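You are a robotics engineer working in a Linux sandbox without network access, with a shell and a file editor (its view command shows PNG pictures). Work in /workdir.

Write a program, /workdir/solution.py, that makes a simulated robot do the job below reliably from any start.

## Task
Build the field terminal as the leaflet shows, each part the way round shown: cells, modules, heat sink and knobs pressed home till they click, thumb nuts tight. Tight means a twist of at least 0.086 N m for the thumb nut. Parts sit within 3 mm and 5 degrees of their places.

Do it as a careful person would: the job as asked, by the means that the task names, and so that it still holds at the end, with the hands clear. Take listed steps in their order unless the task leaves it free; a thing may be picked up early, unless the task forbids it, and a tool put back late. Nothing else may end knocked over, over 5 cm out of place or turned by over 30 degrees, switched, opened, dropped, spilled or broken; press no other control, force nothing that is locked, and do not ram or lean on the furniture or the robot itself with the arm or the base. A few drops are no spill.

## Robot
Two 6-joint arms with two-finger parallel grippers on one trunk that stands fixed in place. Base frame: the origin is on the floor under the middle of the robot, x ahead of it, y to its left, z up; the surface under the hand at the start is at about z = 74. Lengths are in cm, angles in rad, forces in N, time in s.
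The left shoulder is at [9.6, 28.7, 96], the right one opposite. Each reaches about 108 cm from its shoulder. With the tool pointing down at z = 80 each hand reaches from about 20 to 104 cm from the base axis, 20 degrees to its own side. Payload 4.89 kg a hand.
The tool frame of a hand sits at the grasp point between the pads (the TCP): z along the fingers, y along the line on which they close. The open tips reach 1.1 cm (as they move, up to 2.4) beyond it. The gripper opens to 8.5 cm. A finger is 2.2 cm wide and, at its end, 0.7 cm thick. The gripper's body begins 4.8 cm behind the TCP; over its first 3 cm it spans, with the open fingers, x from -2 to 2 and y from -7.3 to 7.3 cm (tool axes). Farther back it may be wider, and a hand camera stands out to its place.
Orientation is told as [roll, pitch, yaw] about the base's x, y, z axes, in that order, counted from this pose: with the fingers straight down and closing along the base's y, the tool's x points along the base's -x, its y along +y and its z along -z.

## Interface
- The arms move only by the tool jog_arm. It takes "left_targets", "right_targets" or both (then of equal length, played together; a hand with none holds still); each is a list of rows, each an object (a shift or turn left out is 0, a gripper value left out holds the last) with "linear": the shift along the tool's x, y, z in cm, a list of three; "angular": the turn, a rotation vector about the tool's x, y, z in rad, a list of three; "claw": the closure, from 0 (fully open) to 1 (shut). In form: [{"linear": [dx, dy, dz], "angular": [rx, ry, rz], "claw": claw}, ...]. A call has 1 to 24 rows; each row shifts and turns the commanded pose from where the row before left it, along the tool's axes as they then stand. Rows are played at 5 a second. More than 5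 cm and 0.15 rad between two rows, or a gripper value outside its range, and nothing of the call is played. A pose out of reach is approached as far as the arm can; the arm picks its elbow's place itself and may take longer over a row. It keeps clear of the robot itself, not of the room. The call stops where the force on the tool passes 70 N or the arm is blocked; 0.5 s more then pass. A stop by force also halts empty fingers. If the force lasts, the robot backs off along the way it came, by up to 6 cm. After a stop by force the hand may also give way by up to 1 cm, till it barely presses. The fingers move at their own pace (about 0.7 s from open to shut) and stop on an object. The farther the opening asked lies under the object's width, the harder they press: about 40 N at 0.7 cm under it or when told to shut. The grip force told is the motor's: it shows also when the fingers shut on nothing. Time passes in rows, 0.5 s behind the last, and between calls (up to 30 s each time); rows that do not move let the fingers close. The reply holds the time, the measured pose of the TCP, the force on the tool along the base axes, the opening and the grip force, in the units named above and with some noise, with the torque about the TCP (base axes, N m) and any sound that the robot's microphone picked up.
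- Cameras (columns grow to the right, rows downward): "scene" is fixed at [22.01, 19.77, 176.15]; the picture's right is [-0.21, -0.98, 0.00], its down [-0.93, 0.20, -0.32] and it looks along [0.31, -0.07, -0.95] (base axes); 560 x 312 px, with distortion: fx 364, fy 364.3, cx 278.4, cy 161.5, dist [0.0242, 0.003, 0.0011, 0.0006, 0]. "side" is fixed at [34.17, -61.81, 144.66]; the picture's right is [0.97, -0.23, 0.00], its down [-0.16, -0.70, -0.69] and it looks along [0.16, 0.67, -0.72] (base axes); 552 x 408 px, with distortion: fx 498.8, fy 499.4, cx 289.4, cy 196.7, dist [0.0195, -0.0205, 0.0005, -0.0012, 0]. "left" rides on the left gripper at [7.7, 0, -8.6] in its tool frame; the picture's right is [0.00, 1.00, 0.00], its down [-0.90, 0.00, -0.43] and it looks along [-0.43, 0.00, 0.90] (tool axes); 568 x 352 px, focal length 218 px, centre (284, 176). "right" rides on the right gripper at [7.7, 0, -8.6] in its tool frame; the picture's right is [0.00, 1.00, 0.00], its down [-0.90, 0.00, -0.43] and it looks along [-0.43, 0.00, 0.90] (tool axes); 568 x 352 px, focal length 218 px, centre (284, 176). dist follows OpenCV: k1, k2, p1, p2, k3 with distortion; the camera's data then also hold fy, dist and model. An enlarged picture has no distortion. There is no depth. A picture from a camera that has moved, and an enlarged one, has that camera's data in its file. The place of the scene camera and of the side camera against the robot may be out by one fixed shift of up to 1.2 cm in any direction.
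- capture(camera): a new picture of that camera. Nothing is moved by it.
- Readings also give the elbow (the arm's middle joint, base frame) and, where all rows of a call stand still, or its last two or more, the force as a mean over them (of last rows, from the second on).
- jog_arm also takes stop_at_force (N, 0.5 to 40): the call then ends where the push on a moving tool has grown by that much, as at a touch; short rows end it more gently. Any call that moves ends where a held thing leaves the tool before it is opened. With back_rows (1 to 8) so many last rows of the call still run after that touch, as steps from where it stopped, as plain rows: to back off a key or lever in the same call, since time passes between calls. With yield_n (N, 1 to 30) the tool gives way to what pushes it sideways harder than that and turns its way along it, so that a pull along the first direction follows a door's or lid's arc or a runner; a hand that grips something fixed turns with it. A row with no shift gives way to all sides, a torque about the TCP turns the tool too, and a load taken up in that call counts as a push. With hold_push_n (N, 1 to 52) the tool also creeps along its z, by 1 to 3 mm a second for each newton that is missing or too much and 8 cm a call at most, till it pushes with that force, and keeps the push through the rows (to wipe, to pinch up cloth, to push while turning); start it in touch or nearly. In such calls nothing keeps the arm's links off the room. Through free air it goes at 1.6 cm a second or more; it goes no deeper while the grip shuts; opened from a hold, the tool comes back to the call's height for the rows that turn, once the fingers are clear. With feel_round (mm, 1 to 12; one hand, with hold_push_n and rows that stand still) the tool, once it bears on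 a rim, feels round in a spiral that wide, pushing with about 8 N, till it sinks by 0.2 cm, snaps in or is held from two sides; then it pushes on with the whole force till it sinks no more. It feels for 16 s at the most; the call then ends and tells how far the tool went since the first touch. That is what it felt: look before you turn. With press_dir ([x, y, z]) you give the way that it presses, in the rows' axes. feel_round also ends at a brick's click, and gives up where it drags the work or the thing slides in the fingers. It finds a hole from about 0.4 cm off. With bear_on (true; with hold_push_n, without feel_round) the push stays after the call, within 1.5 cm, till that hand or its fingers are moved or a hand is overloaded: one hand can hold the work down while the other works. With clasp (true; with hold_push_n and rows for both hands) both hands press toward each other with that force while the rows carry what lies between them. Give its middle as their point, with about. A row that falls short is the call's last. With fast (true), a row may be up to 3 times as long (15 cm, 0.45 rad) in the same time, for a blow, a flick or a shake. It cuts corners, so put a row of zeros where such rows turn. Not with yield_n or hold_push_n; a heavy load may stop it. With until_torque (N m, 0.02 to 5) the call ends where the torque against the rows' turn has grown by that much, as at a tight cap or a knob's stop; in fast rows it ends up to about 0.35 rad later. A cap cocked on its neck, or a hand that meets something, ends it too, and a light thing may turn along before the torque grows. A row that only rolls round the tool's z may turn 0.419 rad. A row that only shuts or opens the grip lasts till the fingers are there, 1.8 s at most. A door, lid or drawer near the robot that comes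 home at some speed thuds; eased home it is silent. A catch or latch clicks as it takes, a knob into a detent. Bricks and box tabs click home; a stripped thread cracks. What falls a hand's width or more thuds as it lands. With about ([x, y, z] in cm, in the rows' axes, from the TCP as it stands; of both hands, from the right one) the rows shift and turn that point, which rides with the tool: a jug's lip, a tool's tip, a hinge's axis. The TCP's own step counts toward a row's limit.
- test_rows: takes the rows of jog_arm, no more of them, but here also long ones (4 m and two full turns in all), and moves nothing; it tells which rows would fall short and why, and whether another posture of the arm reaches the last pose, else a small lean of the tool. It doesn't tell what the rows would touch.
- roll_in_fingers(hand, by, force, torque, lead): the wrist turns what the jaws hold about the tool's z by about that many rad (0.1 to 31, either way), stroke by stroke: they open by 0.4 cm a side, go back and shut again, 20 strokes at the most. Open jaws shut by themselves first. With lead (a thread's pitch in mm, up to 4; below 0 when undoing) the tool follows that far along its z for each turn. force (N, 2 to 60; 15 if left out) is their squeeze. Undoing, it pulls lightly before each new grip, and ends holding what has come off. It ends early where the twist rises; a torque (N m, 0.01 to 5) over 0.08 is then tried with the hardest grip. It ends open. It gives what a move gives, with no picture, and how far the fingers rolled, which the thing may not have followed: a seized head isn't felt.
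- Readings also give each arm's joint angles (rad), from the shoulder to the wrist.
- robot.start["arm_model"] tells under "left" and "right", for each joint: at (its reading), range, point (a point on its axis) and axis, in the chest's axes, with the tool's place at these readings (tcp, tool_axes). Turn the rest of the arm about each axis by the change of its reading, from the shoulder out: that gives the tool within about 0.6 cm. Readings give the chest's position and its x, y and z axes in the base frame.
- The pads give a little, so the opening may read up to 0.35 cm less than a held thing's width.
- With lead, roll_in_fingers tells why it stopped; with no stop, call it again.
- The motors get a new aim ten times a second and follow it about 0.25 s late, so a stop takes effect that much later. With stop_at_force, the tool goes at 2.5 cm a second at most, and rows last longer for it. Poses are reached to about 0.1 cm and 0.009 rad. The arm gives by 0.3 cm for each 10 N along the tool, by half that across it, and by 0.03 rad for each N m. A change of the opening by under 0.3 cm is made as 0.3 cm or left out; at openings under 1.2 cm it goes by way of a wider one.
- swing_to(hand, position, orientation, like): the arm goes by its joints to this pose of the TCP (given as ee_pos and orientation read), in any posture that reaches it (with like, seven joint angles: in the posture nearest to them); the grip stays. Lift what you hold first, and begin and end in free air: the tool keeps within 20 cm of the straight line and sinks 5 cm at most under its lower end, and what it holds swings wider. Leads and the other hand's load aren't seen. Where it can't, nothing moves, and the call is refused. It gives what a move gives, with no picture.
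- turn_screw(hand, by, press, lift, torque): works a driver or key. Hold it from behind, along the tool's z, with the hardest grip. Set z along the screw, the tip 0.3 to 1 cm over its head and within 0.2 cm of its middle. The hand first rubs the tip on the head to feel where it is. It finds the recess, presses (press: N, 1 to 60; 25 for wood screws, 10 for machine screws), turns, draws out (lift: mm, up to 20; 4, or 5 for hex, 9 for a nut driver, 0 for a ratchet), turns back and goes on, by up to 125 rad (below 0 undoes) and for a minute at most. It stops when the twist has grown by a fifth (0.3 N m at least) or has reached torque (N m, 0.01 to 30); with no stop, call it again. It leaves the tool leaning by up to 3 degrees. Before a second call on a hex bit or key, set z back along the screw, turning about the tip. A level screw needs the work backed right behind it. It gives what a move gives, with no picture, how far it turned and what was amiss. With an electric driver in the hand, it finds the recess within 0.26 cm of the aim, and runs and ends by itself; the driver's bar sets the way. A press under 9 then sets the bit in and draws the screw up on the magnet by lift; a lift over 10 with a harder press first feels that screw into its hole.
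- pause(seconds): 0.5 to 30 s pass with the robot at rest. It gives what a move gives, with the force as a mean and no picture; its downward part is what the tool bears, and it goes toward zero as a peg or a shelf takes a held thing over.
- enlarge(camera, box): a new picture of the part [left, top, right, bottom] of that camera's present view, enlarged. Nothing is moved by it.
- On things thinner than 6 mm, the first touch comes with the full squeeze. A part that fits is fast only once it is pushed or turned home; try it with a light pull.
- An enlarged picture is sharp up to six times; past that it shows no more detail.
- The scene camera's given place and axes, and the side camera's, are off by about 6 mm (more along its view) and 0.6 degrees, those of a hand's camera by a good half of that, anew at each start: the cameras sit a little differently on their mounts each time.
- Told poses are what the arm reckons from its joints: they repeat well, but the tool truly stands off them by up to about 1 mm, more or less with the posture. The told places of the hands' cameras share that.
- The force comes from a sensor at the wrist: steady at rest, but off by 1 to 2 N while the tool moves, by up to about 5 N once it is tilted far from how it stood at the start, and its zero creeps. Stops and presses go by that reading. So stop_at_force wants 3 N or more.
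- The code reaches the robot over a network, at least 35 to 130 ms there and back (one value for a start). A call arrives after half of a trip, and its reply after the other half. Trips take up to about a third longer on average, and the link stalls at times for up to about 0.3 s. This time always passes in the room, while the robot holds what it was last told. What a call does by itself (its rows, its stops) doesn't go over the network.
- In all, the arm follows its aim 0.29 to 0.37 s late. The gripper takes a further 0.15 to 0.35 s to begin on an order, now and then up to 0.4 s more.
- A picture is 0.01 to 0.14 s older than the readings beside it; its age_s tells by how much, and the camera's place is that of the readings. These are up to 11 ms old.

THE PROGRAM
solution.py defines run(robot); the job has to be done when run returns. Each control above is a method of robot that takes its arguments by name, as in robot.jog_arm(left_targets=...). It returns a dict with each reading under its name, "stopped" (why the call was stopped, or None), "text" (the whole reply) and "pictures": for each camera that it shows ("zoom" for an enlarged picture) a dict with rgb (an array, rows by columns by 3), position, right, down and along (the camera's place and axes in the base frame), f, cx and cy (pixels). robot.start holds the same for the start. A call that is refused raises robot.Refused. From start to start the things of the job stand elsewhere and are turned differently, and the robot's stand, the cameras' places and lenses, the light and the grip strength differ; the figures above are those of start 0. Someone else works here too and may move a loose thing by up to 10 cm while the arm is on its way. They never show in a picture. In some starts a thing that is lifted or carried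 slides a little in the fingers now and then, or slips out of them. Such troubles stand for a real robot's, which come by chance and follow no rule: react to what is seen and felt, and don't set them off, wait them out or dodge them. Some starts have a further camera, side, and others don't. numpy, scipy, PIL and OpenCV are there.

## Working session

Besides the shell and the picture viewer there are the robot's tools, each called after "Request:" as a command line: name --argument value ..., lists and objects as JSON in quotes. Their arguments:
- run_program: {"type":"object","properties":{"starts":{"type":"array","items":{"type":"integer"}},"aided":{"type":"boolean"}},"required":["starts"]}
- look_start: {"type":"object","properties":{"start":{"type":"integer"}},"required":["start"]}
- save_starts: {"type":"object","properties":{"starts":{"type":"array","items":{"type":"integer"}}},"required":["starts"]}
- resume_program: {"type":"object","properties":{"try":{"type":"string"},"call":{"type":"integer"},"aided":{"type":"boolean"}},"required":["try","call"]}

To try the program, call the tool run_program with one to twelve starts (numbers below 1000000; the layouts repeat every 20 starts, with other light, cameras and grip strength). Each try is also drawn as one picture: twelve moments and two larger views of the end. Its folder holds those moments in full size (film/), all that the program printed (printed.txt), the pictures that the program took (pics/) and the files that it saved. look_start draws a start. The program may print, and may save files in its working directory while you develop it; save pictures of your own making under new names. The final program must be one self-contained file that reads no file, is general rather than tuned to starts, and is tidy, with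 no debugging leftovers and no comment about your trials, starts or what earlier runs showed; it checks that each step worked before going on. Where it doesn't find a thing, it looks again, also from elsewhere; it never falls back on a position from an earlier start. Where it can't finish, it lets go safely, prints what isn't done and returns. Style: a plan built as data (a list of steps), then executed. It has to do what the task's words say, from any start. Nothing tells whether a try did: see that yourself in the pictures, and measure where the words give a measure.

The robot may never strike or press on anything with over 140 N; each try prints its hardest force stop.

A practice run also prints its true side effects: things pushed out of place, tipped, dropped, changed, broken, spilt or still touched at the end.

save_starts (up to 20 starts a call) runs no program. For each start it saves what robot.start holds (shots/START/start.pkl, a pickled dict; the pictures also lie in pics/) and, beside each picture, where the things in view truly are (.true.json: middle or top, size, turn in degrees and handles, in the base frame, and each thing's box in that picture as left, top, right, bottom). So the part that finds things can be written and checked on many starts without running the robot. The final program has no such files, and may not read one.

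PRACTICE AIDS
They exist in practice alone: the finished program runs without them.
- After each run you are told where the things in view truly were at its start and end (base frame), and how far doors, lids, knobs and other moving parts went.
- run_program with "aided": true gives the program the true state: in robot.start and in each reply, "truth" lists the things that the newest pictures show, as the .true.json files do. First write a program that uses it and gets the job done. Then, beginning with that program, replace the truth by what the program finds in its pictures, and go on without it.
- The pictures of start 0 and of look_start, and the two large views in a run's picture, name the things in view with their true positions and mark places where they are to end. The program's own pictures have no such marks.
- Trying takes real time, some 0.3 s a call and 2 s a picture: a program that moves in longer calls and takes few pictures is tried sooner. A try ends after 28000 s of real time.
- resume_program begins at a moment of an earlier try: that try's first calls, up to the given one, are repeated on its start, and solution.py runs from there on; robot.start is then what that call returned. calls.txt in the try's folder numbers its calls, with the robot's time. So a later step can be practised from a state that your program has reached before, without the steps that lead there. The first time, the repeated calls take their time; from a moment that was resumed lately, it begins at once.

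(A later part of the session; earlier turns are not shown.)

```bash
cd /workdir; sed -n 225,330p dev/p8_job.py
```

```text
        """Takes a record's view again, and tells what has changed in it."""
        bench = self.bench
        self.use(record.hand)
        self.go(record.tool)
        view = self.record().view
        if record.case is None:
            return Change(kind, record.view, view, np.eye(4), bench.vacated, CASE.corners(bench.case, 0.3))
        self.measure_case([view])
        return Change(kind, record.view, view, bench.case @ inv(record.case), bench.vacated)

    def search(self, kind, site):
        """Looks for a lost part wherever something has changed, from the site outward, and ever less choosily."""
        best, visited = Spot(kind, shift(*site), 0.0), []
        for count, record in enumerate(sorted(self.bench.records, key=lambda record: record.remoteness(site))):
            change, enough = self.compare(kind, record), max(0.64 - 0.04 * count, 0.45)
            note('  changes', record.case is not None, [(*p[:2].round(1).tolist(), round(change.at(p), 2)) for p in change.sites()])
            for point in sorted(change.sites(), key=lambda point: np.linalg.norm(point - site)):
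                if best.score < 0.76 and all(np.linalg.norm(point - other) > 1.5 for other in visited):
                    visited.append(point)
                    best = max(best, self.examine(kind, point, change), key=lambda spot: spot.score)
            if best.score >= enough:
                break
        return best

    # Picking a part up

    def grasp_for(self, spot, barred):
        """The hand and grip that take this part best; a grip fit for the case is preferred."""
        bench, choices = self.bench, []
        near = [solid for solid in bench.built
                if np.linalg.norm(apply(bench.case, solid.middle) - spot.middle) < solid.radius + 10]
        case = Solids(near) if near and not spot.sure else None
        for grip in chain(*(grip.variants(spot.pose) for grip in GRIPS if grip.kind is spot.kind)):
            tool, ground = spot.pose @ grip.pose(), spot.pose @ grip.ground()
            if tilt(tool @ DOWN) > 1.0:
                continue
            poses = [spot.pose @ grip.pose(above) for above in (0, 1, 2, 5, 8)]
            gap = bench.clearance(poses, self.opening_for(spot, grip), ignore=spot, case=case)
            merit = min(gap, 1.2) + 0.03 * min(gap, 5) + 4 * min(gap - 0.05, 0) + 0.9 * (grip.fits and spot.sure and not grip.less)
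            merit -= 0.3 * abs(wrap(grip.tumble * TURN / 4 + grip.lean)) + 0.3 * tilt(ground) + 0.5 * abs(tool[2, 1])
            merit -= 0.5 * grip.less + 1.5 * sum(map(grip.resembles, barred)) + 6 * max(TABLE - ground[2, 3] - grip.tip - 0.05, 0)
            for hand in self.hands:
                if hand.sign * tool[1, 3] > -14 and hand.reaches(raised(tool, 8)):
                    ease = 0.02 * hand.wrist_spare(tool) - 0.3 * (hand.wrist_spare(tool) < 0.25)
                    choices.append((merit + ease + 0.003 * hand.sign * tool[1, 3] + 0.04 * (hand is self.hand), hand, grip, gap))
        if not choices:
            raise Stuck(f'the {spot.kind.name} is out of reach')
        note('  grasp', *[(c[1].side, round(c[2].turn, 2), c[2].tumble, c[2].lean, c[2].less, round(c[3], 1)) for c in [max(choices, key=lambda c: c[0])]])
        return max(choices, key=lambda choice: choice[0])[1:3]

    @staticmethod
    def opening_for(spot, grip):
        return min(grip.width + (1.4 if spot.sure else 0.9), FULL_OPEN)

    def pick(self, kind):
        """Takes hold of a part of this kind, wherever it lies."""
        bench, barred, surveys = self.bench, [], 0
        for _ in range(20):
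            if not bench.candidates(kind):
                if surveys == 2:
                    break
                surveys += 1
                sightings = kind.sightings(self.photograph()[0], bench.hidden)
                bench.spots += [spot for spot in sightings if spot.score > 0.4 and not bench.known(spot)][:5]
                bench.spots.append(Spot(kind, bench.case, 0.7, astray=True))
                note_stock(bench)
            expected = bench.candidates(kind)[0]
            if (self.pick_upright if expected.sure else self.pick_stray)(expected, barred):
                return
        raise Stuck(f'no {kind.name} could be picked up')

    def pick_upright(self, expected, barred):
        bench = self.bench
        hand, grip = self.grasp_for(expected, barred)
        opening = self.opening_for(expected, grip)
        self.use(hand)
        self.go(self.lookout(expected.pose @ grip.pose(), opening), opening)
        bench.take_away(expected)
        spot, view = self.confirm(expected)
        bench.enter(spot or Spot(expected.kind, expected.pose, URGENT))
        if spot is None or distance(spot.pose, expected.pose) > 1.0 or abs(heading(inv(expected.pose) @ spot.pose)) > 0.2:
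            barred.clear()
            return False
        return self.grasp(spot, grip, [view], barred)

    def pick_stray(self, expected, barred):
        """Takes a part that may lie anyhow. A mere guess counts only if the part is found upright on the bench."""
        bench, kind = self.bench, expected.kind
        spot = (self.search if expected.astray else self.examine)(kind, expected.middle)
        bench.spots.remove(expected)
        upright = tilt(spot.pose) < 0.15 and abs(spot.pose[2, 3] - TABLE - kind.lift) < 0.3
        if spot.score < 0.45 or not (upright or expected.astray or expected.score == URGENT):
            if expected.score == URGENT and not expected.astray:
                bench.lose(kind, expected.pose)
            return False
        if upright and spot.score > 0.6:
            bench.enter(Spot(kind, on_table(*spot.pose[:2, 3], heading(spot.pose), kind.lift), URGENT, sure=True))
            return False
        spot.score = URGENT
        bench.enter(spot)
        hand, grip = self.grasp_for(spot, barred)
        self.use(hand)
        return self.grasp(spot, grip, [], barred)

    def grasp(self, spot, grip, views, barred):
        """Comes down round the part and, if it is still there, shuts the fingers on it."""
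```

```bash
cd /workdir; cat dev/p1_geom.py dev/p2_models.py
```

```text
from collections import Counter
from dataclasses import dataclass, replace
from itertools import chain, product

import cv2
import numpy as np
from scipy import ndimage
from scipy.spatial import cKDTree
from scipy.spatial.transform import Rotation

# ----------------------------------------------------------------------------
# Poses: 4 x 4 matrices, lengths in cm
# ----------------------------------------------------------------------------

TABLE, TURN = 74.0, 2 * np.pi
BENCH = np.array([170.0, 170.0, 163.0])
DOWN = np.diag([-1.0, 1.0, -1.0, 1.0])


def shift(x=0.0, y=0.0, z=0.0):
    pose = np.eye(4)
    pose[:3, 3] = x, y, z
    return pose


def turn(x=0.0, y=0.0, z=0.0):
    pose = np.eye(4)
    pose[:3, :3] = cv2.Rodrigues(np.array([x, y, z], float))[0]
    return pose


def twist(six):
    return shift(*six[:3]) @ turn(*six[3:])


def inv(pose):
    out = np.eye(4)
    out[:3, :3] = pose[:3, :3].T
    out[:3, 3] = -pose[:3, :3].T @ pose[:3, 3]
    return out


def apply(pose, points):
    return np.asarray(points, float) @ pose[:3, :3].T + pose[:3, 3]


def rotvec(pose):
    return Rotation.from_matrix(pose[:3, :3]).as_rotvec()


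def heading(pose):
    return np.arctan2(pose[1, 0], pose[0, 0])


def wrap(angle, period=2 * np.pi):
    return (angle + period / 2) % period - period / 2


def tilt(pose):
    return np.arccos(np.clip(pose[2, 2], -1, 1))


def distance(a, b):
    return np.linalg.norm((a - b)[:3, 3])


def on_table(x, y, yaw, lift=0.0):
    return shift(x, y, TABLE + lift) @ turn(z=yaw)


def raised(pose, by):
    return shift(z=by) @ pose


def unit(v):
    return v / np.maximum(np.linalg.norm(v, axis=-1, keepdims=True), 1e-9)


# ----------------------------------------------------------------------------
# Shapes: every thing is a list of coloured convex prisms
# ----------------------------------------------------------------------------

class Prism:
    """A convex solid between two polygons. A shiny one has no steady brightness; one without a
    colour only hides what lies behind it. `traced` and `foot` tell which edges are looked for."""

    def __init__(self, lower, upper, colour=None, shiny=False, traced=True, foot=False):
        n = len(lower)
        self.corners = np.vstack([lower, upper])
        self.colour = np.array(colour if colour is not None else (np.nan,) * 3, float)
        self.shiny, self.traced, self.foot = shiny, traced and colour is not None, foot
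        self.middle, self.caps = self.corners.mean(0), np.array([lower.mean(0), upper.mean(0)])
        self.radius = np.linalg.norm(self.corners - self.middle, axis=1).max()
        i = np.arange(n)
        j = (i + 1) % n
        cap = np.cross(lower[1] - lower[0], lower[2] - lower[1])
        normals = unit(np.vstack([np.cross(lower[j] - lower, upper - lower), cap, cap]))
        anchors = np.vstack([lower, lower[0], upper[0]])
        self.normals = normals * np.sign(((anchors - self.middle) * normals).sum(1))[:, None]
        self.offsets = (self.normals * anchors).sum(1)
        self.edges = np.vstack([np.c_[i, j, i, i * 0 + n], np.c_[i + n, j + n, i, i * 0 + n + 1],
                                np.c_[j, j + n, i, j]])
        self.level = np.repeat([0, 1, 2], n)

    def moved(self, pose):
        n = len(self.corners) // 2
        corners = apply(pose, self.corners)
        colour = None if np.isnan(self.colour[0]) else self.colour
        return Prism(corners[:n], corners[n:], colour, self.shiny, self.traced, self.foot)


def prism(outline, z0, z1, colour=None, top=None, **more):
    top = outline if top is None else top
    return Prism(np.c_[outline, np.full(len(outline), z0)], np.c_[top, np.full(len(top), z1)], colour, **more)


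def rectangle(x, y, w, d, bevel=0.0):
    w, d = w / 2, d / 2
    if not bevel:
        return np.array([(w, -d), (w, d), (-w, d), (-w, -d)]) + (x, y)
    half = [(w, bevel - d), (w, d - bevel), (w - bevel, d), (bevel - w, d)]
    return np.vstack([half, -np.array(half)]) + (x, y)


def circle(x, y, diameter, n=32):
    angles = np.arange(n) * 2 * np.pi / n
    radius = diameter / (1 + np.cos(np.pi / n))
    return np.c_[x + radius * np.cos(angles), y + radius * np.sin(angles)]


def box(x, y, w, d, z0, z1, colour=None, **more):
    return prism(rectangle(x, y, w, d), z0, z1, colour, **more)


def disc(x, y, diameter, z0, z1, colour=None, top=None, n=32, **more):
    return prism(circle(x, y, diameter, n), z0, z1, colour, circle(x, y, top or diameter, n), **more)


def wall(outer, inner, z0, z1, colour, **more):
    n = len(outer)
    return [prism(np.array([outer[i], outer[(i + 1) % n], inner[(i + 1) % n], inner[i]]), z0, z1, colour, **more)
            for i in range(n)]


def frame(x, y, w, d, thick, z0, z1, colour, **more):
    return wall(rectangle(x, y, w, d), rectangle(x, y, w - 2 * thick, d - 2 * thick), z0, z1, colour, **more)


def cast(scene, origin, rays):
    """First hits of unit rays in a scene of (prisms, pose): distance, colour, shininess and owner."""
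    n = len(rays)
    far, colour = np.full(n, np.inf), np.tile(BENCH, (n, 1))
    shiny, owner = np.zeros(n, bool), np.full(n, -1)
    for index, (solids, pose) in enumerate(scene):
        eye, local = apply(inv(pose), origin), rays @ pose[:3, :3]
        for solid in solids:
            to = solid.middle - eye
            near = np.flatnonzero(to @ to - (local @ to) ** 2 < solid.radius ** 2)
            if not len(near):
                continue
            slope = local[near] @ solid.normals.T
            t = (solid.offsets - solid.normals @ eye) / np.where(np.abs(slope) < 1e-9, 1e-9, slope)
            entries = np.where(slope <= -1e-9, t, 0.0)
            enter = entries.max(1)
            leave = np.where(slope > -1e-9, t, np.inf).min(1)
            hit = (enter < leave) & (enter < far[near])
            near = near[hit]
            light = 0.65 + 0.35 * np.maximum(solid.normals[entries[hit].argmax(1)] @ pose[2, :3], 0)
            colour[near] = light[:, None] * solid.colour
            far[near], shiny[near], owner[near] = enter[hit], solid.shiny, index
    return far, colour, shiny, owner


class Solids:
    """Tells about how far points lie from the nearest of some prisms; inside one the gap is negative."""

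    def __init__(self, solids):
        self.normals, self.offsets = np.vstack([s.normals for s in solids]), np.concatenate([s.offsets for s in solids])
        self.firsts = np.cumsum([0] + [len(s.offsets) for s in solids[:-1]])

    def gap(self, points):
        return np.maximum.reduceat(points @ self.normals.T - self.offsets, self.firsts, axis=-1).min(-1)


def outline_points(solids, eye, spacing):
    """Points along the outlines of the solids as seen from the eye, with the direction
    of each edge and the direction across it that leads off the solid."""
    starts, ends, middles = [], [], []
    for solid in solids:
        if solid.traced:
            front = solid.normals @ eye > solid.offsets
            outline = front[solid.edges[:, 2]] != front[solid.edges[:, 3]]
            crease = ~outline & np.r_[front[-2:], False][solid.level]
            chosen = (crease | outline) & (solid.foot | (solid.level > 0))
            edges = solid.edges[chosen]
            starts.append(solid.corners[edges[:, 0]])
            ends.append(solid.corners[edges[:, 1]])
            middles.append(np.where(crease[chosen, None], solid.caps[solid.level[chosen] % 2], solid.middle))
    starts, ends, middles = np.vstack(starts), np.vstack(ends), np.vstack(middles)
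    lengths = np.linalg.norm(ends - starts, axis=1)
    counts = np.where(lengths > 0.06, np.maximum(np.round(lengths / spacing), 1), 0).astype(int)
    which = np.repeat(np.arange(len(counts)), counts)
    share = (np.arange(len(which)) - (np.cumsum(counts) - counts)[which] + 0.5) / counts[which]
    points = starts[which] + (ends - starts)[which] * share[:, None]
    along = unit((ends - starts)[which])
    across = unit(np.cross(along, points - eye))
    across *= np.sign((across * (points - middles[which])).sum(1))[:, None]
    return points, along, across
GREEN, LEAF, BOARD, CREAM = (45, 80, 45), (60, 100, 58), (35, 42, 38), (185, 175, 155)
BLACK, SLATE, STEEL, WHITE = (42, 42, 43), (100, 104, 112), (160, 160, 160), (220, 215, 205)
YELLOW, BLUE, NAVY, ORANGE = (200, 165, 40), (65, 120, 195), (38, 70, 125), (225, 120, 40)
BRASS, COPPER, RED, CRIMSON = (190, 135, 45), (175, 110, 45), (175, 40, 38), (125, 28, 30)
CORNERS = [(1, 1), (-1, -1), (-1, 1), (1, -1)]

# The case's own frame: x to the right and y to the back as the leaflet shows it, z up from the bench.
FLOOR, RIM, STUD_TOP, SHAFT_TOP, PLATE_THICK = 0.57, 3.47, 4.98, 5.1, 0.65
STUDS = [(5.45 * a, 7.75 * b) for a, b in CORNERS]
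SHAFTS = [(4.1, 0.0), (-4.1, 0.0)]


def pin(x, y, diameter, z0, z1):
    return [disc(x, y, diameter, z0, z1 - 0.15, STEEL, n=16, shiny=True),
            disc(x, y, diameter, z1 - 0.15, z1, STEEL, top=diameter - 0.2, n=16, shiny=True)]


def case_shape():
    solids = wall(rectangle(0, 0, 13.06, 17.46, 0.46), rectangle(0, 0, 12.56, 16.96, 0.31), 0.1, RIM, GREEN)
    solids += [box(0, 0, 12.4, 16.8, 0, FLOOR, BOARD, traced=False)]
    solids += frame(-2.3, 4.8, 3.48, 2.48, 0.2, FLOOR, 0.94, CREAM)
    solids += frame(2.8, 4.8, 1.88, 2.48, 0.2, FLOOR, 0.94, CREAM)
    solids += [box(-4.65, 4.8, 0.31, 2.6, FLOOR, 0.59, WHITE), box(2.8, 6.7, 1.81, 0.31, FLOOR, 0.59, YELLOW)]
    solids += wall(circle(0, 0.3, 3.09, 24), circle(0, 0.3, 2.7, 24), FLOOR, 1.07, SLATE)
    for y in (-3.1, -6.2):
        solids += [box(0, y, 6.72, 0.8, FLOOR, 0.66, CREAM)]
        solids += [box(3.5, y, 0.27, 2, FLOOR, 1.93, RED), box(-3.5, y, 0.27, 2, FLOOR, 1.93, BLACK)]
        solids += [box(2.4 * a, y + 1.105 * b, 0.78, 0.29, FLOOR, 1.62, CREAM) for a, b in CORNERS]
    for y in (4.1, -4.1):
        for a, b in CORNERS:
            solids += [box(5.355 * a, y + 2.655 * b, 0.79, 0.79, FLOOR, 2.65, SLATE),
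                       box(5.605 * a, y + 2.655 * b, 0.29, 0.79, 2.65, 3.15, SLATE),
                       box(5.355 * a, y + 2.905 * b, 0.79, 0.29, 2.65, 3.15, SLATE)]
    for x, y in STUDS:
        solids += [disc(x, y, 0.85, FLOOR, RIM, (120, 80, 25), n=6, traced=False)] + pin(x, y, 0.5, RIM, STUD_TOP)
    for x, y in SHAFTS:
        solids += [box(x, y, 1.17, 1.17, FLOOR, 1.34, STEEL, shiny=True)] + pin(x, y, 0.6, 1.34, SHAFT_TOP)
    return solids


def processor_shape():
    return [box(0, 0, 3, 2, 0, 0.38, BLACK, traced=False), box(0, 0, 4.21, 3.2, 0.38, 0.53, CRIMSON),
            box(-1.73, 0, 0.5, 2.6, 0.53, 0.92, WHITE), box(0.3, 0, 1.96, 1.96, 0.53, 0.72, STEEL, shiny=True),
            *frame(0.3, 0, 3.09, 3.09, 0.21, 0.53, 0.96, BLACK)]


def radio_shape():
    return [box(0, 0, 1.4, 2, 0, 0.38, BLACK, traced=False), box(0, 0, 2.41, 3.2, 0.38, 0.53, NAVY),
            box(0, 1.15, 1.8, 0.5, 0.53, 0.78, YELLOW), box(0, -0.45, 2.16, 2.04, 0.53, 1.03, STEEL, shiny=True)]


def sink_shape():
    grid = np.linspace(-1.155, 1.155, 6)
    return [box(0, 0, 2.6, 2.6, 0, 0.25, COPPER, foot=True)] + [
        box(x, y, 0.3, 0.3, 0.25, 1.12, COPPER) for x in grid for y in grid]


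def speaker_shape():
    return [disc(0, 0, 2.6, 0, 1.25, BLACK, foot=True), disc(0, 0, 2.12, 1.25, 1.3, STEEL, shiny=True)]


def cell_shape():
    solids = [disc(0, 0, 1.46, -3.275, -3.255, STEEL, shiny=True, foot=True),
              disc(0, 0, 1.6, -3.255, -3.17, BLUE, top=1.8, foot=True), disc(0, 0, 1.8, -3.17, 2.105, BLUE),
              disc(0, 0, 1.8, 2.105, 3.07, RED), disc(0, 0, 1.8, 3.07, 3.155, RED, top=1.6),
              disc(0, 0, 0.79, 3.155, 3.275, STEEL, shiny=True)]
    return [solid.moved(shift(z=0.91) @ turn(y=np.pi / 2)) for solid in solids]


def display_shape():
    return [box(0, 0, 10.8, 5.4, 0, 0.79, STEEL, shiny=True, traced=False), box(0, 0, 10.31, 4.9, 0.79, 0.8, BLACK)]


def keyboard_shape():
    keys = [box(x, y, 0.79, 0.85, 0.8, 1.08, WHITE) for x in np.arange(-4.5, 5) for y in (-0.55, 0.55, 1.65)]
    keys += [box(x, -1.65, 1.78, 0.85, 0.8, 1.08, WHITE) for x in (-4, 4)]
    return [box(0, 0, 10.8, 5.4, 0, 0.8, (55, 55, 56), foot=True), box(0, -1.65, 5.77, 0.85, 0.8, 1.08, ORANGE)] + keys


def plate_shape():
    top = PLATE_THICK

    def strip(x0, x1, y0, y1):
        return box((x0 + x1) / 2, (y0 + y1) / 2, x1 - x0, y1 - y0, 0, top, LEAF, foot=True)

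    def end(y, side):
        outline = [(6.53, y), (6.53, 8.27), (6.07, 8.73), (-6.07, 8.73), (-6.53, 8.27), (-6.53, y)]
        return prism(side * np.array(outline), 0, top, LEAF, foot=True)

    solids = [end(6.3, 1), end(6.47, -1), strip(-6.53, 6.53, -1.73, 1.9)]
    solids += [strip(4.9, 6.53, 1.9, 6.3), strip(-6.53, -4.9, 1.9, 6.3)]
    solids += [strip(5.07, 6.53, -6.47, -1.73), strip(-6.53, -5.07, -6.47, -1.73)]
    solids += [disc(x, y, 0.6, top, top + 0.005, (20, 25, 20), n=16) for x, y in STUDS]
    solids += [disc(x, y, 0.82, top, top + 0.005, (20, 25, 20), n=16) for x, y in SHAFTS]
    solids += [box(0.4 * i, 0.1, 0.16, 1.8, top, top + 0.005, (40, 45, 40)) for i in range(-3, 4)]
    return solids + [box(0, -8.13, 5.8, 0.52, top, top + 0.01, ORANGE)]


def nut_shape():
    return [disc(0, 0, 1.15, 0, 0.22, BRASS, foot=True), disc(0, 0, 1.56, 0.22, 1.07, BRASS, foot=True),
            disc(0, 0, 0.57, -0.005, 1.075, (60, 40, 15), n=16, foot=True)]


def knob_shape():
    return [disc(0, 0, 0.65, -0.005, 0.1, (10, 10, 10), n=16, foot=True), disc(0, 0, 1.77, 0, 1.3, BLACK, foot=True),
            disc(0, 0, 1.77, 1.3, 1.39, BLACK, top=1.6)]


def tip_reach(opening):
    """How far the fingertips stand beyond the TCP."""
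    return 2.4 - 5.715 + np.sqrt(5.715 ** 2 - (opening / 2 - 0.55) ** 2)


def gripper_shape(opening):
    tip, y = tip_reach(opening), opening / 2
    solids = [box(0, 0, 4.4, 5.4, -16, -5.1)]
    for side in (-1, 1):
        solids += [box(0, side * (y + 0.38), 2.4, 0.86, tip - 3.9, tip + 0.1),
                   box(0, side * (y + 1.1), 1.9, 0.8, tip - 4.2, tip - 0.5),
                   box(0, side * (y + 1.7), 3.2, 3.7, tip - 6.2, tip - 3.7),
                   prism(rectangle(0, side * 3.9, 4.2, 7.2), -8.5, tip - 5, top=rectangle(0, side * (y + 1.7), 3.6, 3.7))]
    return solids
```

```bash
cd /workdir; cat dev/p3_see.py dev/p4_find.py
```

```text
# ----------------------------------------------------------------------------
# Pictures, and fitting shapes to the edges in them
# ----------------------------------------------------------------------------

class View:
    """One picture of a hand camera. `mount` corrects the camera's told place."""

    def __init__(self, picture, mount, clutter):
        self.rgb = picture['rgb']
        self.f, self.centre = picture['f'], np.array([picture['cx'], picture['cy']]) - 0.5
        self.size = np.array(self.rgb.shape[1::-1])
        self.told = shift(*picture['position'])
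        axes = np.c_[picture['right'], picture['down'], picture['along']]
        self.told[:3, :3] = Rotation.from_matrix(axes).as_matrix()
        self.mount, self.clutter = mount, list(clutter)
        self.blurs, self.tones, self.hidden = {}, None, None

    @property
    def pose(self):
        return self.told @ self.mount

    def pixels(self, points):
        return self.centre + self.f * points[..., :2] / np.maximum(points[..., 2:], 0.1)

    def project(self, points):
        return self.pixels(apply(inv(self.pose), points))

    def rays(self, pixels):
        flat = (np.asarray(pixels, float) - self.centre) / self.f
        return unit(np.c_[flat, np.ones(len(flat))]) @ self.pose[:3, :3].T

    def at_height(self, pixels, z):
        rays = self.rays(pixels)
        return self.pose[:3, 3] + rays * (z - self.pose[2, 3]) / np.minimum(rays[:, 2:], -1e-3)

    def inside(self, pixels, margin=0):
        return ((pixels >= margin) & (pixels <= self.size - 1 - margin)).all(-1)

    def shown(self, pixels):
        """Whether these pixels lie in the picture and not behind the hand."""
        if self.hidden is None:
            self.hidden = np.zeros(self.rgb.shape[:2], np.uint8)
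            for solids, pose in self.clutter:
                for solid in solids:
                    corners = self.project(apply(pose, solid.corners)).clip(-9999, 9999).astype(np.int32)
                    cv2.fillConvexPoly(self.hidden, cv2.convexHull(corners), 1)
        column, row = np.moveaxis(np.clip(pixels + 0.5, 0, self.size - 1).astype(int), -1, 0)
        return self.inside(pixels) & (self.hidden[row, column] == 0)

    def sample(self, pixels, blur=0.7):
        blur = round(blur * 2) / 2 + 0.2
        if blur not in self.blurs:
            self.blurs[blur] = cv2.GaussianBlur(self.rgb.astype(np.float32), (0, 0), blur)
        return lookup(self.blurs[blur], pixels)


def lookup(image, pixels):
    flat = np.asarray(pixels, np.float32).reshape(-1, 2)
    grid = np.zeros((len(flat) // 1024 + 1, 1024, 2), np.float32)
    grid.reshape(-1, 2)[:len(flat)] = flat
    values = cv2.remap(image, grid, None, cv2.INTER_LINEAR, borderMode=cv2.BORDER_REPLICATE)
    return values.reshape(len(grid) * 1024, -1)[:len(flat)].reshape(*pixels.shape[:-1], -1)


class Edges:
    """The edges of a shape that a view should show, with the change of colour across each.
    With `faint`, its outline against things of much the same colour is among them."""

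    def __init__(self, view, solids, pose, spacing, around=(), faint=False):
        origin = view.pose[:3, 3]
        points, along, across = outline_points(solids, apply(inv(pose), origin), spacing)
        keep = view.inside(view.project(apply(pose, points)), 3)
        points, along, across = points[keep], along[keep], across[keep]
        scene = [(solids, pose)] + list(around) + view.clutter
        sides = apply(pose, np.vstack([points - 0.03 * across, points + 0.03 * across])) - origin
        far, colour, shiny, owner = (a.reshape(2, len(points), *a.shape[1:]) for a in cast(scene, origin, unit(sides)))
        distance = np.linalg.norm(sides[:len(points)], axis=1)
        change = colour[1] - colour[0]
        keep = (owner[0] == 0) & (np.abs(far[0] - distance) < 0.6) & (far[1] > distance - 0.05)
        contrast = np.linalg.norm(change, axis=1)
        unsigned = faint & (contrast <= 30) & (owner[1] != 0)
        keep &= (contrast > 30) | unsigned
        self.view, self.points, self.along, self.across = view, points[keep], along[keep], across[keep]
        self.change, self.unsigned = unit(change[keep]), (shiny.any(0) | unsigned)[keep]

    def lay(self, to_camera):
        """Pixels, unit normals in the picture and pixels per cm."""
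        points = apply(to_camera, self.points)
        pixels = self.view.pixels(points)
        along = unit(self.view.pixels(apply(to_camera, self.points + 0.01 * self.along)) - pixels)
        normals = np.c_[-along[:, 1], along[:, 0]]
        across = self.view.pixels(apply(to_camera, self.points + 0.01 * self.across)) - pixels
        return pixels, normals * np.sign((normals * across).sum(1))[:, None], self.view.f / points[:, 2]

    def strength(self, steps):
        """How well steps of colour (edges along the first axis) suit the edges."""
        signed = np.einsum('nkc,nc->nk', steps, self.change)
        return np.where(self.unsigned[:, None], np.linalg.norm(steps, axis=-1), signed)

    def search(self, to_camera, reach):
        """Looks across each edge, up to `reach` cm, for the step of colour that suits it."""
        pixels, self.normals, self.scale = self.lay(to_camera)
        stride = np.maximum(reach * self.scale / 12, 0.25)
        offsets = stride[:, None] * np.arange(-14, 15)
        line = pixels[:, None] + offsets[..., None] * self.normals[:, None]
        side = self.normals[:, None, ::-1] * (1, -1) * np.maximum(stride, 1.0)[:, None, None]
        blur = max(0.5, 0.7 * np.median(stride))
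        profile = sum(self.view.sample(line + k * side, blur) for k in (-1, 0, 1)) / 3
        steps = (profile[:, 2:] - profile[:, :-2]) * np.maximum(1.0 / stride, 1.0)[:, None, None]
        strength = self.strength(steps)
        inner = strength[:, 1:-1]
        peaks = (inner >= strength[:, :-2]) & (inner > strength[:, 2:]) & (inner > 6)
        merit = peaks * np.sqrt(np.maximum(inner, 0)) * np.exp(-0.5 * (np.arange(-12, 13) / 8) ** 2)
        best, rows = merit.argmax(1), np.arange(len(pixels))
        a, b, c = (strength[rows, best + k] for k in range(3))
        offset = (best - 12 + 0.5 * (a - c) / np.minimum(a - 2 * b + c, -1e-6)) * stride
        self.found = pixels + offset[:, None] * self.normals
        self.weight = peaks.any(1) * np.clip(b / 30, 0, 1) * self.view.inside(self.found, 2)

    def misses(self, to_camera):
        pixels = self.view.pixels(apply(to_camera, self.points))
        return ((pixels - self.found) * self.normals).sum(1) / self.scale


def solve(groups, place, x, prior, spread, reaches):
    """Adjusts the parameters x till the edges lie on those of the pictures. `place(x, view)` gives the
    shape's pose before the camera. Returns x and the share of the edges that were met. Blur and gloss
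    make a thing look a little fatter or thinner, which is allowed for by one more parameter."""
    groups = [g for g in groups if len(g.points)]
    if not groups:
        return x, 0.0
    x, prior, spread = np.r_[x, 0], np.r_[prior, 0], np.r_[spread, 0.015]

    def misses(x):
        return np.concatenate([g.misses(place(x[:-1], g.view)) for g in groups]) + x[-1]

    for reach in reaches:
        for g in groups:
            g.search(place(x[:-1], g.view), reach)
        weight = np.concatenate([g.weight for g in groups])
        noise = np.hypot(0.4 / np.concatenate([g.scale for g in groups]), 0.012)
        base = misses(x)
        slopes = np.array([misses(x + step) - base for step in 1e-4 * np.eye(len(x))]).T / 1e-4
        step = np.zeros(len(x))
        for width in np.linspace(0.8, 0.25, 6) * reach:
            miss = base + slopes @ step
            trust = weight / (1 + (miss / np.maximum(width, 1.5 * noise)) ** 2) ** 2 / (3 * noise) ** 2
            normal = slopes.T @ (slopes * trust[:, None]) + np.diag(spread ** -2.0)
            step -= np.linalg.solve(normal, slopes.T @ (trust * miss) + (x + step - prior) / spread ** 2)
        x = x + step
    return x[:-1], float(np.mean((weight > 0.2) / (1 + (misses(x) / (2 * noise + 0.02)) ** 4)))


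def fit(views, solids, pose, spread, rounds, spacing, around=(), faint=False):
    """The pose near the given one at which the solids suit the views, and the share of edges met.
    `spread` tells how far it may be off: along and about its own axes, through its middle."""
    middle = shift(*np.mean([solid.middle for solid in solids], axis=0))
    x = np.zeros(6)

    def placed(x):
        return pose @ middle @ twist(x) @ inv(middle)

    for reaches in rounds:
        groups = [Edges(view, solids, placed(x), spacing, around, faint) for view in views]
        x, share = solve(groups, lambda x, view: inv(view.pose) @ placed(x), x, np.zeros(6),
                         np.maximum(spread, 1e-4), reaches)
    return placed(x), share
# ----------------------------------------------------------------------------
# Finding things by their colours
# ----------------------------------------------------------------------------

def tones(rgb):
    """Redness, yellowness and the log of the brightness."""
    r, g, b = np.moveaxis(np.asarray(rgb, np.float32), -1, 0)
    total = r + g + b + 60
    return np.stack([(r - g) / total, (g - b) / total, np.log(total)], -1)


def balanced(view):
    """The picture's tones, with the light and the colour cast set by the bare bench."""
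    if view.tones is None:
        image = cv2.GaussianBlur(view.rgb.astype(np.float32), (0, 0), 0.8)
        raw = tones(image)
        smooth = np.abs(raw[..., 2] - cv2.blur(raw[..., 2], (9, 9))) < 0.015
        plain = smooth & (np.abs(raw[..., :2]).max(-1) < 0.06)
        if plain.sum() < 500:
            plain = np.ones_like(plain)
        plain &= raw[..., 2] > np.percentile(raw[..., 2][plain], 90) - 0.35
        view.tones = tones(image * BENCH / np.median(image[plain], axis=0))
    return view.tones


def bare(shades):
    """Whether balanced tones may be those of the bench."""
    return (np.hypot(shades[..., 0], shades[..., 1]) < 0.035) & (shades[..., 2] > 5.9)


def blobs(view, hue):
    """Middles (pixels) and areas (square cm on the bench) of the patches of one hue."""
    image = balanced(view)
    red, yellow, light = np.moveaxis(image, -1, 0)
    if hue == 'any':
        ground = cv2.medianBlur((light * 35).clip(0, 255).astype(np.uint8), 81) / 35
        mask = (np.hypot(red, yellow) > 0.04) | (np.abs(light - ground + 0.06) > 0.22)
    else:
        mask = {'warm': (yellow > 0.045) & (red + yellow > 0.08) & (red > -0.15 * yellow),
                'blue': red + yellow < -0.12,
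                'red': (red > 0.11) & (yellow < 0.045),
                'dark': (light < 5.75) & (np.abs(red) < 0.04) & (np.abs(yellow) < 0.04)}[hue]
    mask = mask.astype(np.uint8)
    if hue != 'dark':
        mask = cv2.morphologyEx(mask, cv2.MORPH_CLOSE, np.ones((5, 5), np.uint8))
    found = []
    for contour in cv2.findContours(mask, cv2.RETR_LIST, cv2.CHAIN_APPROX_SIMPLE)[0]:
        if len(contour) >= 4:
            hull = cv2.convexHull(contour)[:, 0].astype(float)
            flat = view.at_height(hull, TABLE + 1)[:, :2].astype(np.float32)
            found.append((np.array(cv2.minAreaRect(contour)[0]), cv2.contourArea(flat)))
    return found


PROBES = 32


class Look:
    """What a shape looks like from above, as coloured probe points on it and in a ring round it.
    It looks the same after a turn by `period`, which is 0 for a round one."""

    def __init__(self, solids, period, glare):
        corners = np.vstack([solid.corners for solid in solids])
        low, high = corners.min(0), corners.max(0)
        self.glare, self.radius = glare, np.linalg.norm(corners[:, :2], axis=1).max()
        self.bounds = np.array(list(product(*zip(low, high))))
        self.step = min(0.6, 0.15 * self.radius + 0.05)
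        self.swing = min(0.26, 0.8 / self.radius) if period else 0.0
        self.yaws = np.arange(0, period, self.swing) if period else np.zeros(1)
        pitch = 0.07 if self.radius < 4 else 0.11
        x, y = np.meshgrid(np.arange(low[0] - 1.2, high[0] + 1.2, pitch), np.arange(low[1] - 1.2, high[1] + 1.2, pitch))
        origin = np.array([0.0, 0.0, 500.0])
        rays = unit(np.c_[x.ravel(), y.ravel(), np.full(x.size, high[2])] - origin)
        far, colour, shiny, owner = cast([(solids, np.eye(4))], origin, rays)
        gap = cv2.distanceTransform((owner < 0).reshape(x.shape).astype(np.uint8), cv2.DIST_L2, 3).ravel() * pitch
        points = origin + rays * np.where(owner < 0, 500 - high[2] / 2, far)[:, None]
        used = (owner == 0) | (np.abs(gap - 0.8) < 0.2)
        groups = np.unique(colour.round(), axis=0, return_inverse=True)[1].ravel()
        members = [np.flatnonzero((groups == group) & used) for group in range(groups.max() + 1)]
        members = [m for m in members if len(m) > 0.01 * (owner == 0).sum()]
        chosen = np.concatenate([np.random.default_rng(0).choice(m, PROBES, replace=len(m) < PROBES) for m in members])
        self.weights = np.array([len(m) ** 0.25 for m in members])
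        self.weights /= self.weights.sum()
        soft = cv2.GaussianBlur(colour.reshape(*x.shape, 3), (0, 0), 0.08 / pitch).reshape(-1, 3)
        self.points, self.tones, self.ring = points[chosen], tones(soft[chosen]), owner[chosen] < 0
        self.inward = np.flatnonzero(~self.ring)[cKDTree(self.points[~self.ring]).query(self.points[self.ring])[1]]
        self.vivid = np.hypot(*self.tones[:, :2].T)
        self.hue = unit(self.tones[:, :2] + 1e-6)
        self.leeway = np.where(shiny[chosen], 0.7, np.where(self.vivid > 0.1, 0.6, 0.35))

    def likeness(self, view, places, anywhere=False):
        """For each place (x, y, yaw, height): 1 where the picture shows just these colours, down to 0.
        The ring has to show the bare bench or, for a thing that may lie anywhere, any other colour."""
        x, y, yaw, lift = (places[:, k, None] for k in range(4))
        u, v, w = self.points.T
        pixels = view.project(np.stack([x + u * np.cos(yaw) - v * np.sin(yaw), y + u * np.sin(yaw) + v * np.cos(yaw),
                                        TABLE + lift + w], -1))
        seen = lookup(balanced(view), pixels)
        red, yellow, light = np.moveaxis(seen, -1, 0)
        along, across = red * self.hue[:, 0] + yellow * self.hue[:, 1], yellow * self.hue[:, 0] - red * self.hue[:, 1]
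        pale = along - np.clip(along, (0.55 - 0.5 * self.glare) * self.vivid, 1.4 * self.vivid)
        miss = (pale / (0.025 + 0.1 * self.vivid)) ** 2 + (across / (0.03 + 0.25 * self.vivid)) ** 2
        lighter = light - self.tones[:, 2]
        alike = np.exp(-0.5 * (miss + (lighter / (self.leeway + self.glare * (lighter > 0))) ** 2))
        if anywhere:
            contrast = (seen[:, self.ring] - seen[:, self.inward]) / (0.04, 0.04, 0.25)
            alike[:, self.ring] = 1 - np.exp(-0.5 * (contrast ** 2).sum(-1))
        alike = np.where(view.shown(pixels), alike, 0.3).reshape(len(places), -1, PROBES).mean(2)
        return np.exp(np.log(0.95 * alike + 0.05) @ self.weights)

    def scores(self, views, places, anywhere=False):
        parts = np.array_split(places, len(places) // 1000 + 1)
        return np.concatenate([np.mean([self.likeness(view, part, anywhere) for view in views], axis=0) for part in parts])

    def search(self, views, places, anywhere=False):
        """The likeness of the best of these places, improved in ever finer steps, and that place."""
        around = np.array(list(product((0, -1, 1), (0, -1, 1), (0, -1, 1), (0, -1, 1) if anywhere else (0,))))
        results = []
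        for best in places[np.argsort(-self.scores(views, places, anywhere))[:1 if anywhere else 3]]:
            for share in (0.7, 0.7, 0.4, 0.4, 0.2, 0.2):
                tried = best + share * around * (self.step, self.step, self.swing, 0.5)
                scores = self.scores(views, tried, anywhere)
                best = tried[scores.argmax()]
            results.append((scores.max(), best))
        return max(results, key=lambda result: result[0])


def spread_places(middle, reach, step, yaws, lift=0.0, anchor=(0.0, 0.0)):
    """Places (x, y, yaw, height) that put the anchor of a shape on a grid round the middle."""
    grid = np.arange(-round(reach / step), round(reach / step) + 1) * step
    x, y, yaw = (a.ravel() for a in np.meshgrid(middle[0] + grid, middle[1] + grid, yaws))
    return np.c_[x - anchor[0] * np.cos(yaw) + anchor[1] * np.sin(yaw),
                 y - anchor[0] * np.sin(yaw) - anchor[1] * np.cos(yaw), yaw, np.full(len(x), lift)]


def peaks(scores, places, apart, count):
    """Indices of the best places that lie some way apart."""
    scores, found = np.array(scores, float), []
    while len(found) < count and scores.max(initial=0) > 0:
        found.append(scores.argmax())
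        scores[np.linalg.norm(places[:, :2] - places[found[-1], :2], axis=1) < apart] = 0
    return found


@dataclass(eq=False)
class Spot:
    """A place where a thing seems to lie. At a `sure` one it lies upright, as things do before they are handled;
    one that is `astray` only tells where it was last seen."""
    kind: 'Kind'
    pose: np.ndarray
    score: float
    sure: bool = False
    astray: bool = False

    @property
    def middle(self):
        return apply(self.pose, self.kind.middle)


class Kind:
    """A sort of thing. Its `marks` are patches of colour to find it by: hue, least and greatest area, the patch's
    place on it and how far off that may seem. After a fall it may have tipped over by `tumbles` quarter turns."""

    def __init__(self, name, solids, period, marks, tumbles=(), lift=0.0, glare=0.0):
        self.name, self.solids, self.period, self.marks, self.lift = name, solids, period, marks, lift
        self.look, self.tumbles = Look(solids, period, glare), tumbles
        self.middle, self.large = self.look.bounds.mean(0), self.look.radius > 5
        self.vertices = np.vstack([solid.corners for solid in solids])
        self.stances = [(np.eye(4), self.look)]
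        for tumble in tumbles:
            for spin in np.arange(0, period, TURN / 4) if period and tumble == 1 else [0.0]:
                stance = inv(self.ground(tumble, spin))
                lying = [solid.moved(stance) for solid in solids]
                self.stances.append((stance, Look(lying, TURN if tumble == 1 else period, glare)))

    def ground(self, tumble, spin):
        """The frame, in the thing's own, of what it rests on when it has tipped over so far in this direction."""
        pose = shift(z=self.middle[2]) @ turn(z=spin) @ turn(y=tumble * TURN / 4)
        return pose @ shift(z=apply(inv(pose), self.vertices)[:, 2].min())

    def corners(self, pose, pad=0.0):
        return apply(pose, self.look.bounds + pad * np.sign(self.look.bounds - self.middle))

    def sightings(self, stations, hidden=lambda view, point: False):
        """Where sets of neighbouring views seem to show this kind upright on the bench, the likeliest first."""
        look, scores, places = self.look, [], []
        for views, (hue, least, most, anchor, reach) in product(stations, self.marks):
            for pixel, area in blobs(views[0], hue):
                seed = views[0].at_height([pixel], TABLE + self.lift + anchor[2])[0]
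                if least <= area <= most and not hidden(views[0], seed):
                    places.append(look.search(views[:1], spread_places(seed, reach, look.step, look.yaws, self.lift, anchor))[1])
                    scores.append(look.scores(views, places[-1][None])[0])
        return [Spot(self, on_table(*places[i]), scores[i]) for i in peaks(scores, np.array(places), max(1.4, 0.6 * look.radius), 12)]

    def strays(self, views, site, reach):
        """Where views from several sides seem to show this kind lying anyhow, on anything, near the site."""
        found = []
        for stance, look in self.stances:
            places = np.vstack([spread_places(site, reach, 1.4 * look.step, look.yaws, lift) for lift in (0.5, 3.5)])
            spots = []
            for view in views:
                eye = view.pose[:3, 3]
                for i in peaks(look.scores([view], places, True), places, max(1.0, 0.4 * look.radius), 2):
                    x, y, yaw, lift = look.search([view], places[i:i + 1], True)[1]
                    lifts = np.arange(0, 5.6, 0.3)
                    nearer = (lifts - lift) / (eye[2] - TABLE - self.middle[2] - lift)
                    ray = np.c_[x + nearer * (eye[0] - x), y + nearer * (eye[1] - y), yaw + 0 * lifts, lifts]
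                    score, place = look.search(views, ray, True)
                    spots.append(Spot(self, on_table(*place) @ stance, score))
            middles = np.array([spot.middle for spot in spots])
            found += [spots[i] for i in peaks([spot.score for spot in spots], middles, 0.5, 2)]
        return sorted(found, key=lambda spot: -spot.score)


class Change:
    """How much has appeared, on the scale of a part, since an earlier picture was taken from the same place.
    What is pictured has since been carried by `moved`. Whatever lies at a `vacated` spot counts as new,
    and nothing within the outline of the `masked` points does."""

    def __init__(self, kind, before, now, moved, vacated, masked=()):
        self.view, self.level = now, TABLE + 1.5
        pixels = np.stack(np.meshgrid(*map(np.arange, now.size)), -1)
        points = now.at_height(pixels.reshape(-1, 2), self.level).reshape(*pixels.shape[:2], 3)
        earlier = before.project(apply(inv(moved), points))
        old, new = tones(before.sample(earlier, 1.0)), tones(now.sample(pixels, 1.0))
        old += np.median(new - old, axis=(0, 1))
        near = np.ones((5, 5), np.uint8)
        beyond = np.max([np.maximum(a - cv2.dilate(b, near), cv2.erode(b, near) - a) for a, b in ((old, new), (new, old))], axis=0)
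        changed = np.clip(np.linalg.norm(beyond.clip(0) / (0.025, 0.025, 0.1), axis=-1) - 0.4, 0, 1)
        for spot in vacated:
            changed[box_gap(points * (1, 1, 0), raised(spot.pose, -spot.pose[2, 3]), spot.kind.look.bounds) < 0.6] = 1
        changed *= now.shown(pixels) & before.shown(earlier) & ~bare(balanced(now))
        changed = changed.astype(np.float32)
        if len(masked):
            cv2.fillConvexPoly(changed, cv2.convexHull(now.project(masked).astype(np.int32)), 0)
        side = np.sqrt(np.ptp(kind.look.bounds, axis=0)[:2].prod()) * now.f / (now.pose[2, 3] - self.level)
        self.amount, self.points, self.apart = cv2.GaussianBlur(changed, (0, 0), 0.35 * side), points, kind.look.radius + 1.5

    def at(self, point):
        return float(lookup(self.amount, self.view.project(point[None]))[0, 0])

    def sites(self):
        """The points of the bench round which most has changed."""
        crests = (self.amount > 0.1) & (self.amount == cv2.dilate(self.amount, np.ones((9, 9), np.uint8)))
        return self.points[crests][peaks(self.amount[crests], self.points[crests], self.apart, 4)]


CASE = Kind('case', case_shape(), TURN, [('red', 0.15, 4, (3.5, -3.1, 1.7), 0.6), ('warm', 0.2, 1.2, (2.8, 6.7, 0.6), 0.6)])
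CELL = Kind('cell', cell_shape(), TURN, [('blue', 4, 18, (-0.55, 0, 0.9), 0.6)])
PROCESSOR = Kind('processor module', processor_shape(), TURN,
                 [('red', 4, 20, (0, 0, 0.5), 0.9), ('any', 8, 26, (0, 0, 0.5), 0.5)], [1, 2], glare=0.5)
RADIO = Kind('radio module', radio_shape(), TURN,
             [('warm', 0.3, 2.5, (0, 1.12, 0.8), 0.3), ('any', 3, 16, (0, 0, 0.5), 0.7)], [1, 2], glare=0.3)
SINK = Kind('heat sink', sink_shape(), TURN / 4, [('warm', 2.5, 15, (0, 0, 0.7), 0.3)], [1, 2])
SPEAKER = Kind('speaker', speaker_shape(), 0, [('dark', 3, 12, (0, 0, 0.7), 0.5), ('any', 4, 14, (0, 0, 0.7), 0.5)], [1, 2])
DISPLAY = Kind('display', display_shape(), TURN / 2, [('dark', 20, 75, (0, 0, 0.8), 1.8), ('any', 45, 90, (0, 0, 0.8), 0.6)])
KEYBOARD = Kind('keyboard', keyboard_shape(), TURN, [('warm', 2.5, 9, (0, -1.65, 1.0), 0.6)])
PLATE = Kind('face plate', plate_shape(), TURN, [('warm', 1.2, 6, (0, -8.13, 0.65), 0.6)], lift=1.2)
KNOB = Kind('knob', knob_shape(), 0, [('dark', 1.5, 7, (0, 0, 0.7), 0.4), ('any', 2, 8, (0, 0, 0.7), 0.4)], [1, 2])
NUT = Kind('thumb nut', nut_shape(), 0, [('warm', 1.0, 5, (0, 0, 0.6), 0.4), ('any', 1, 6, (0, 0, 0.6), 0.4)], [1, 2])
```

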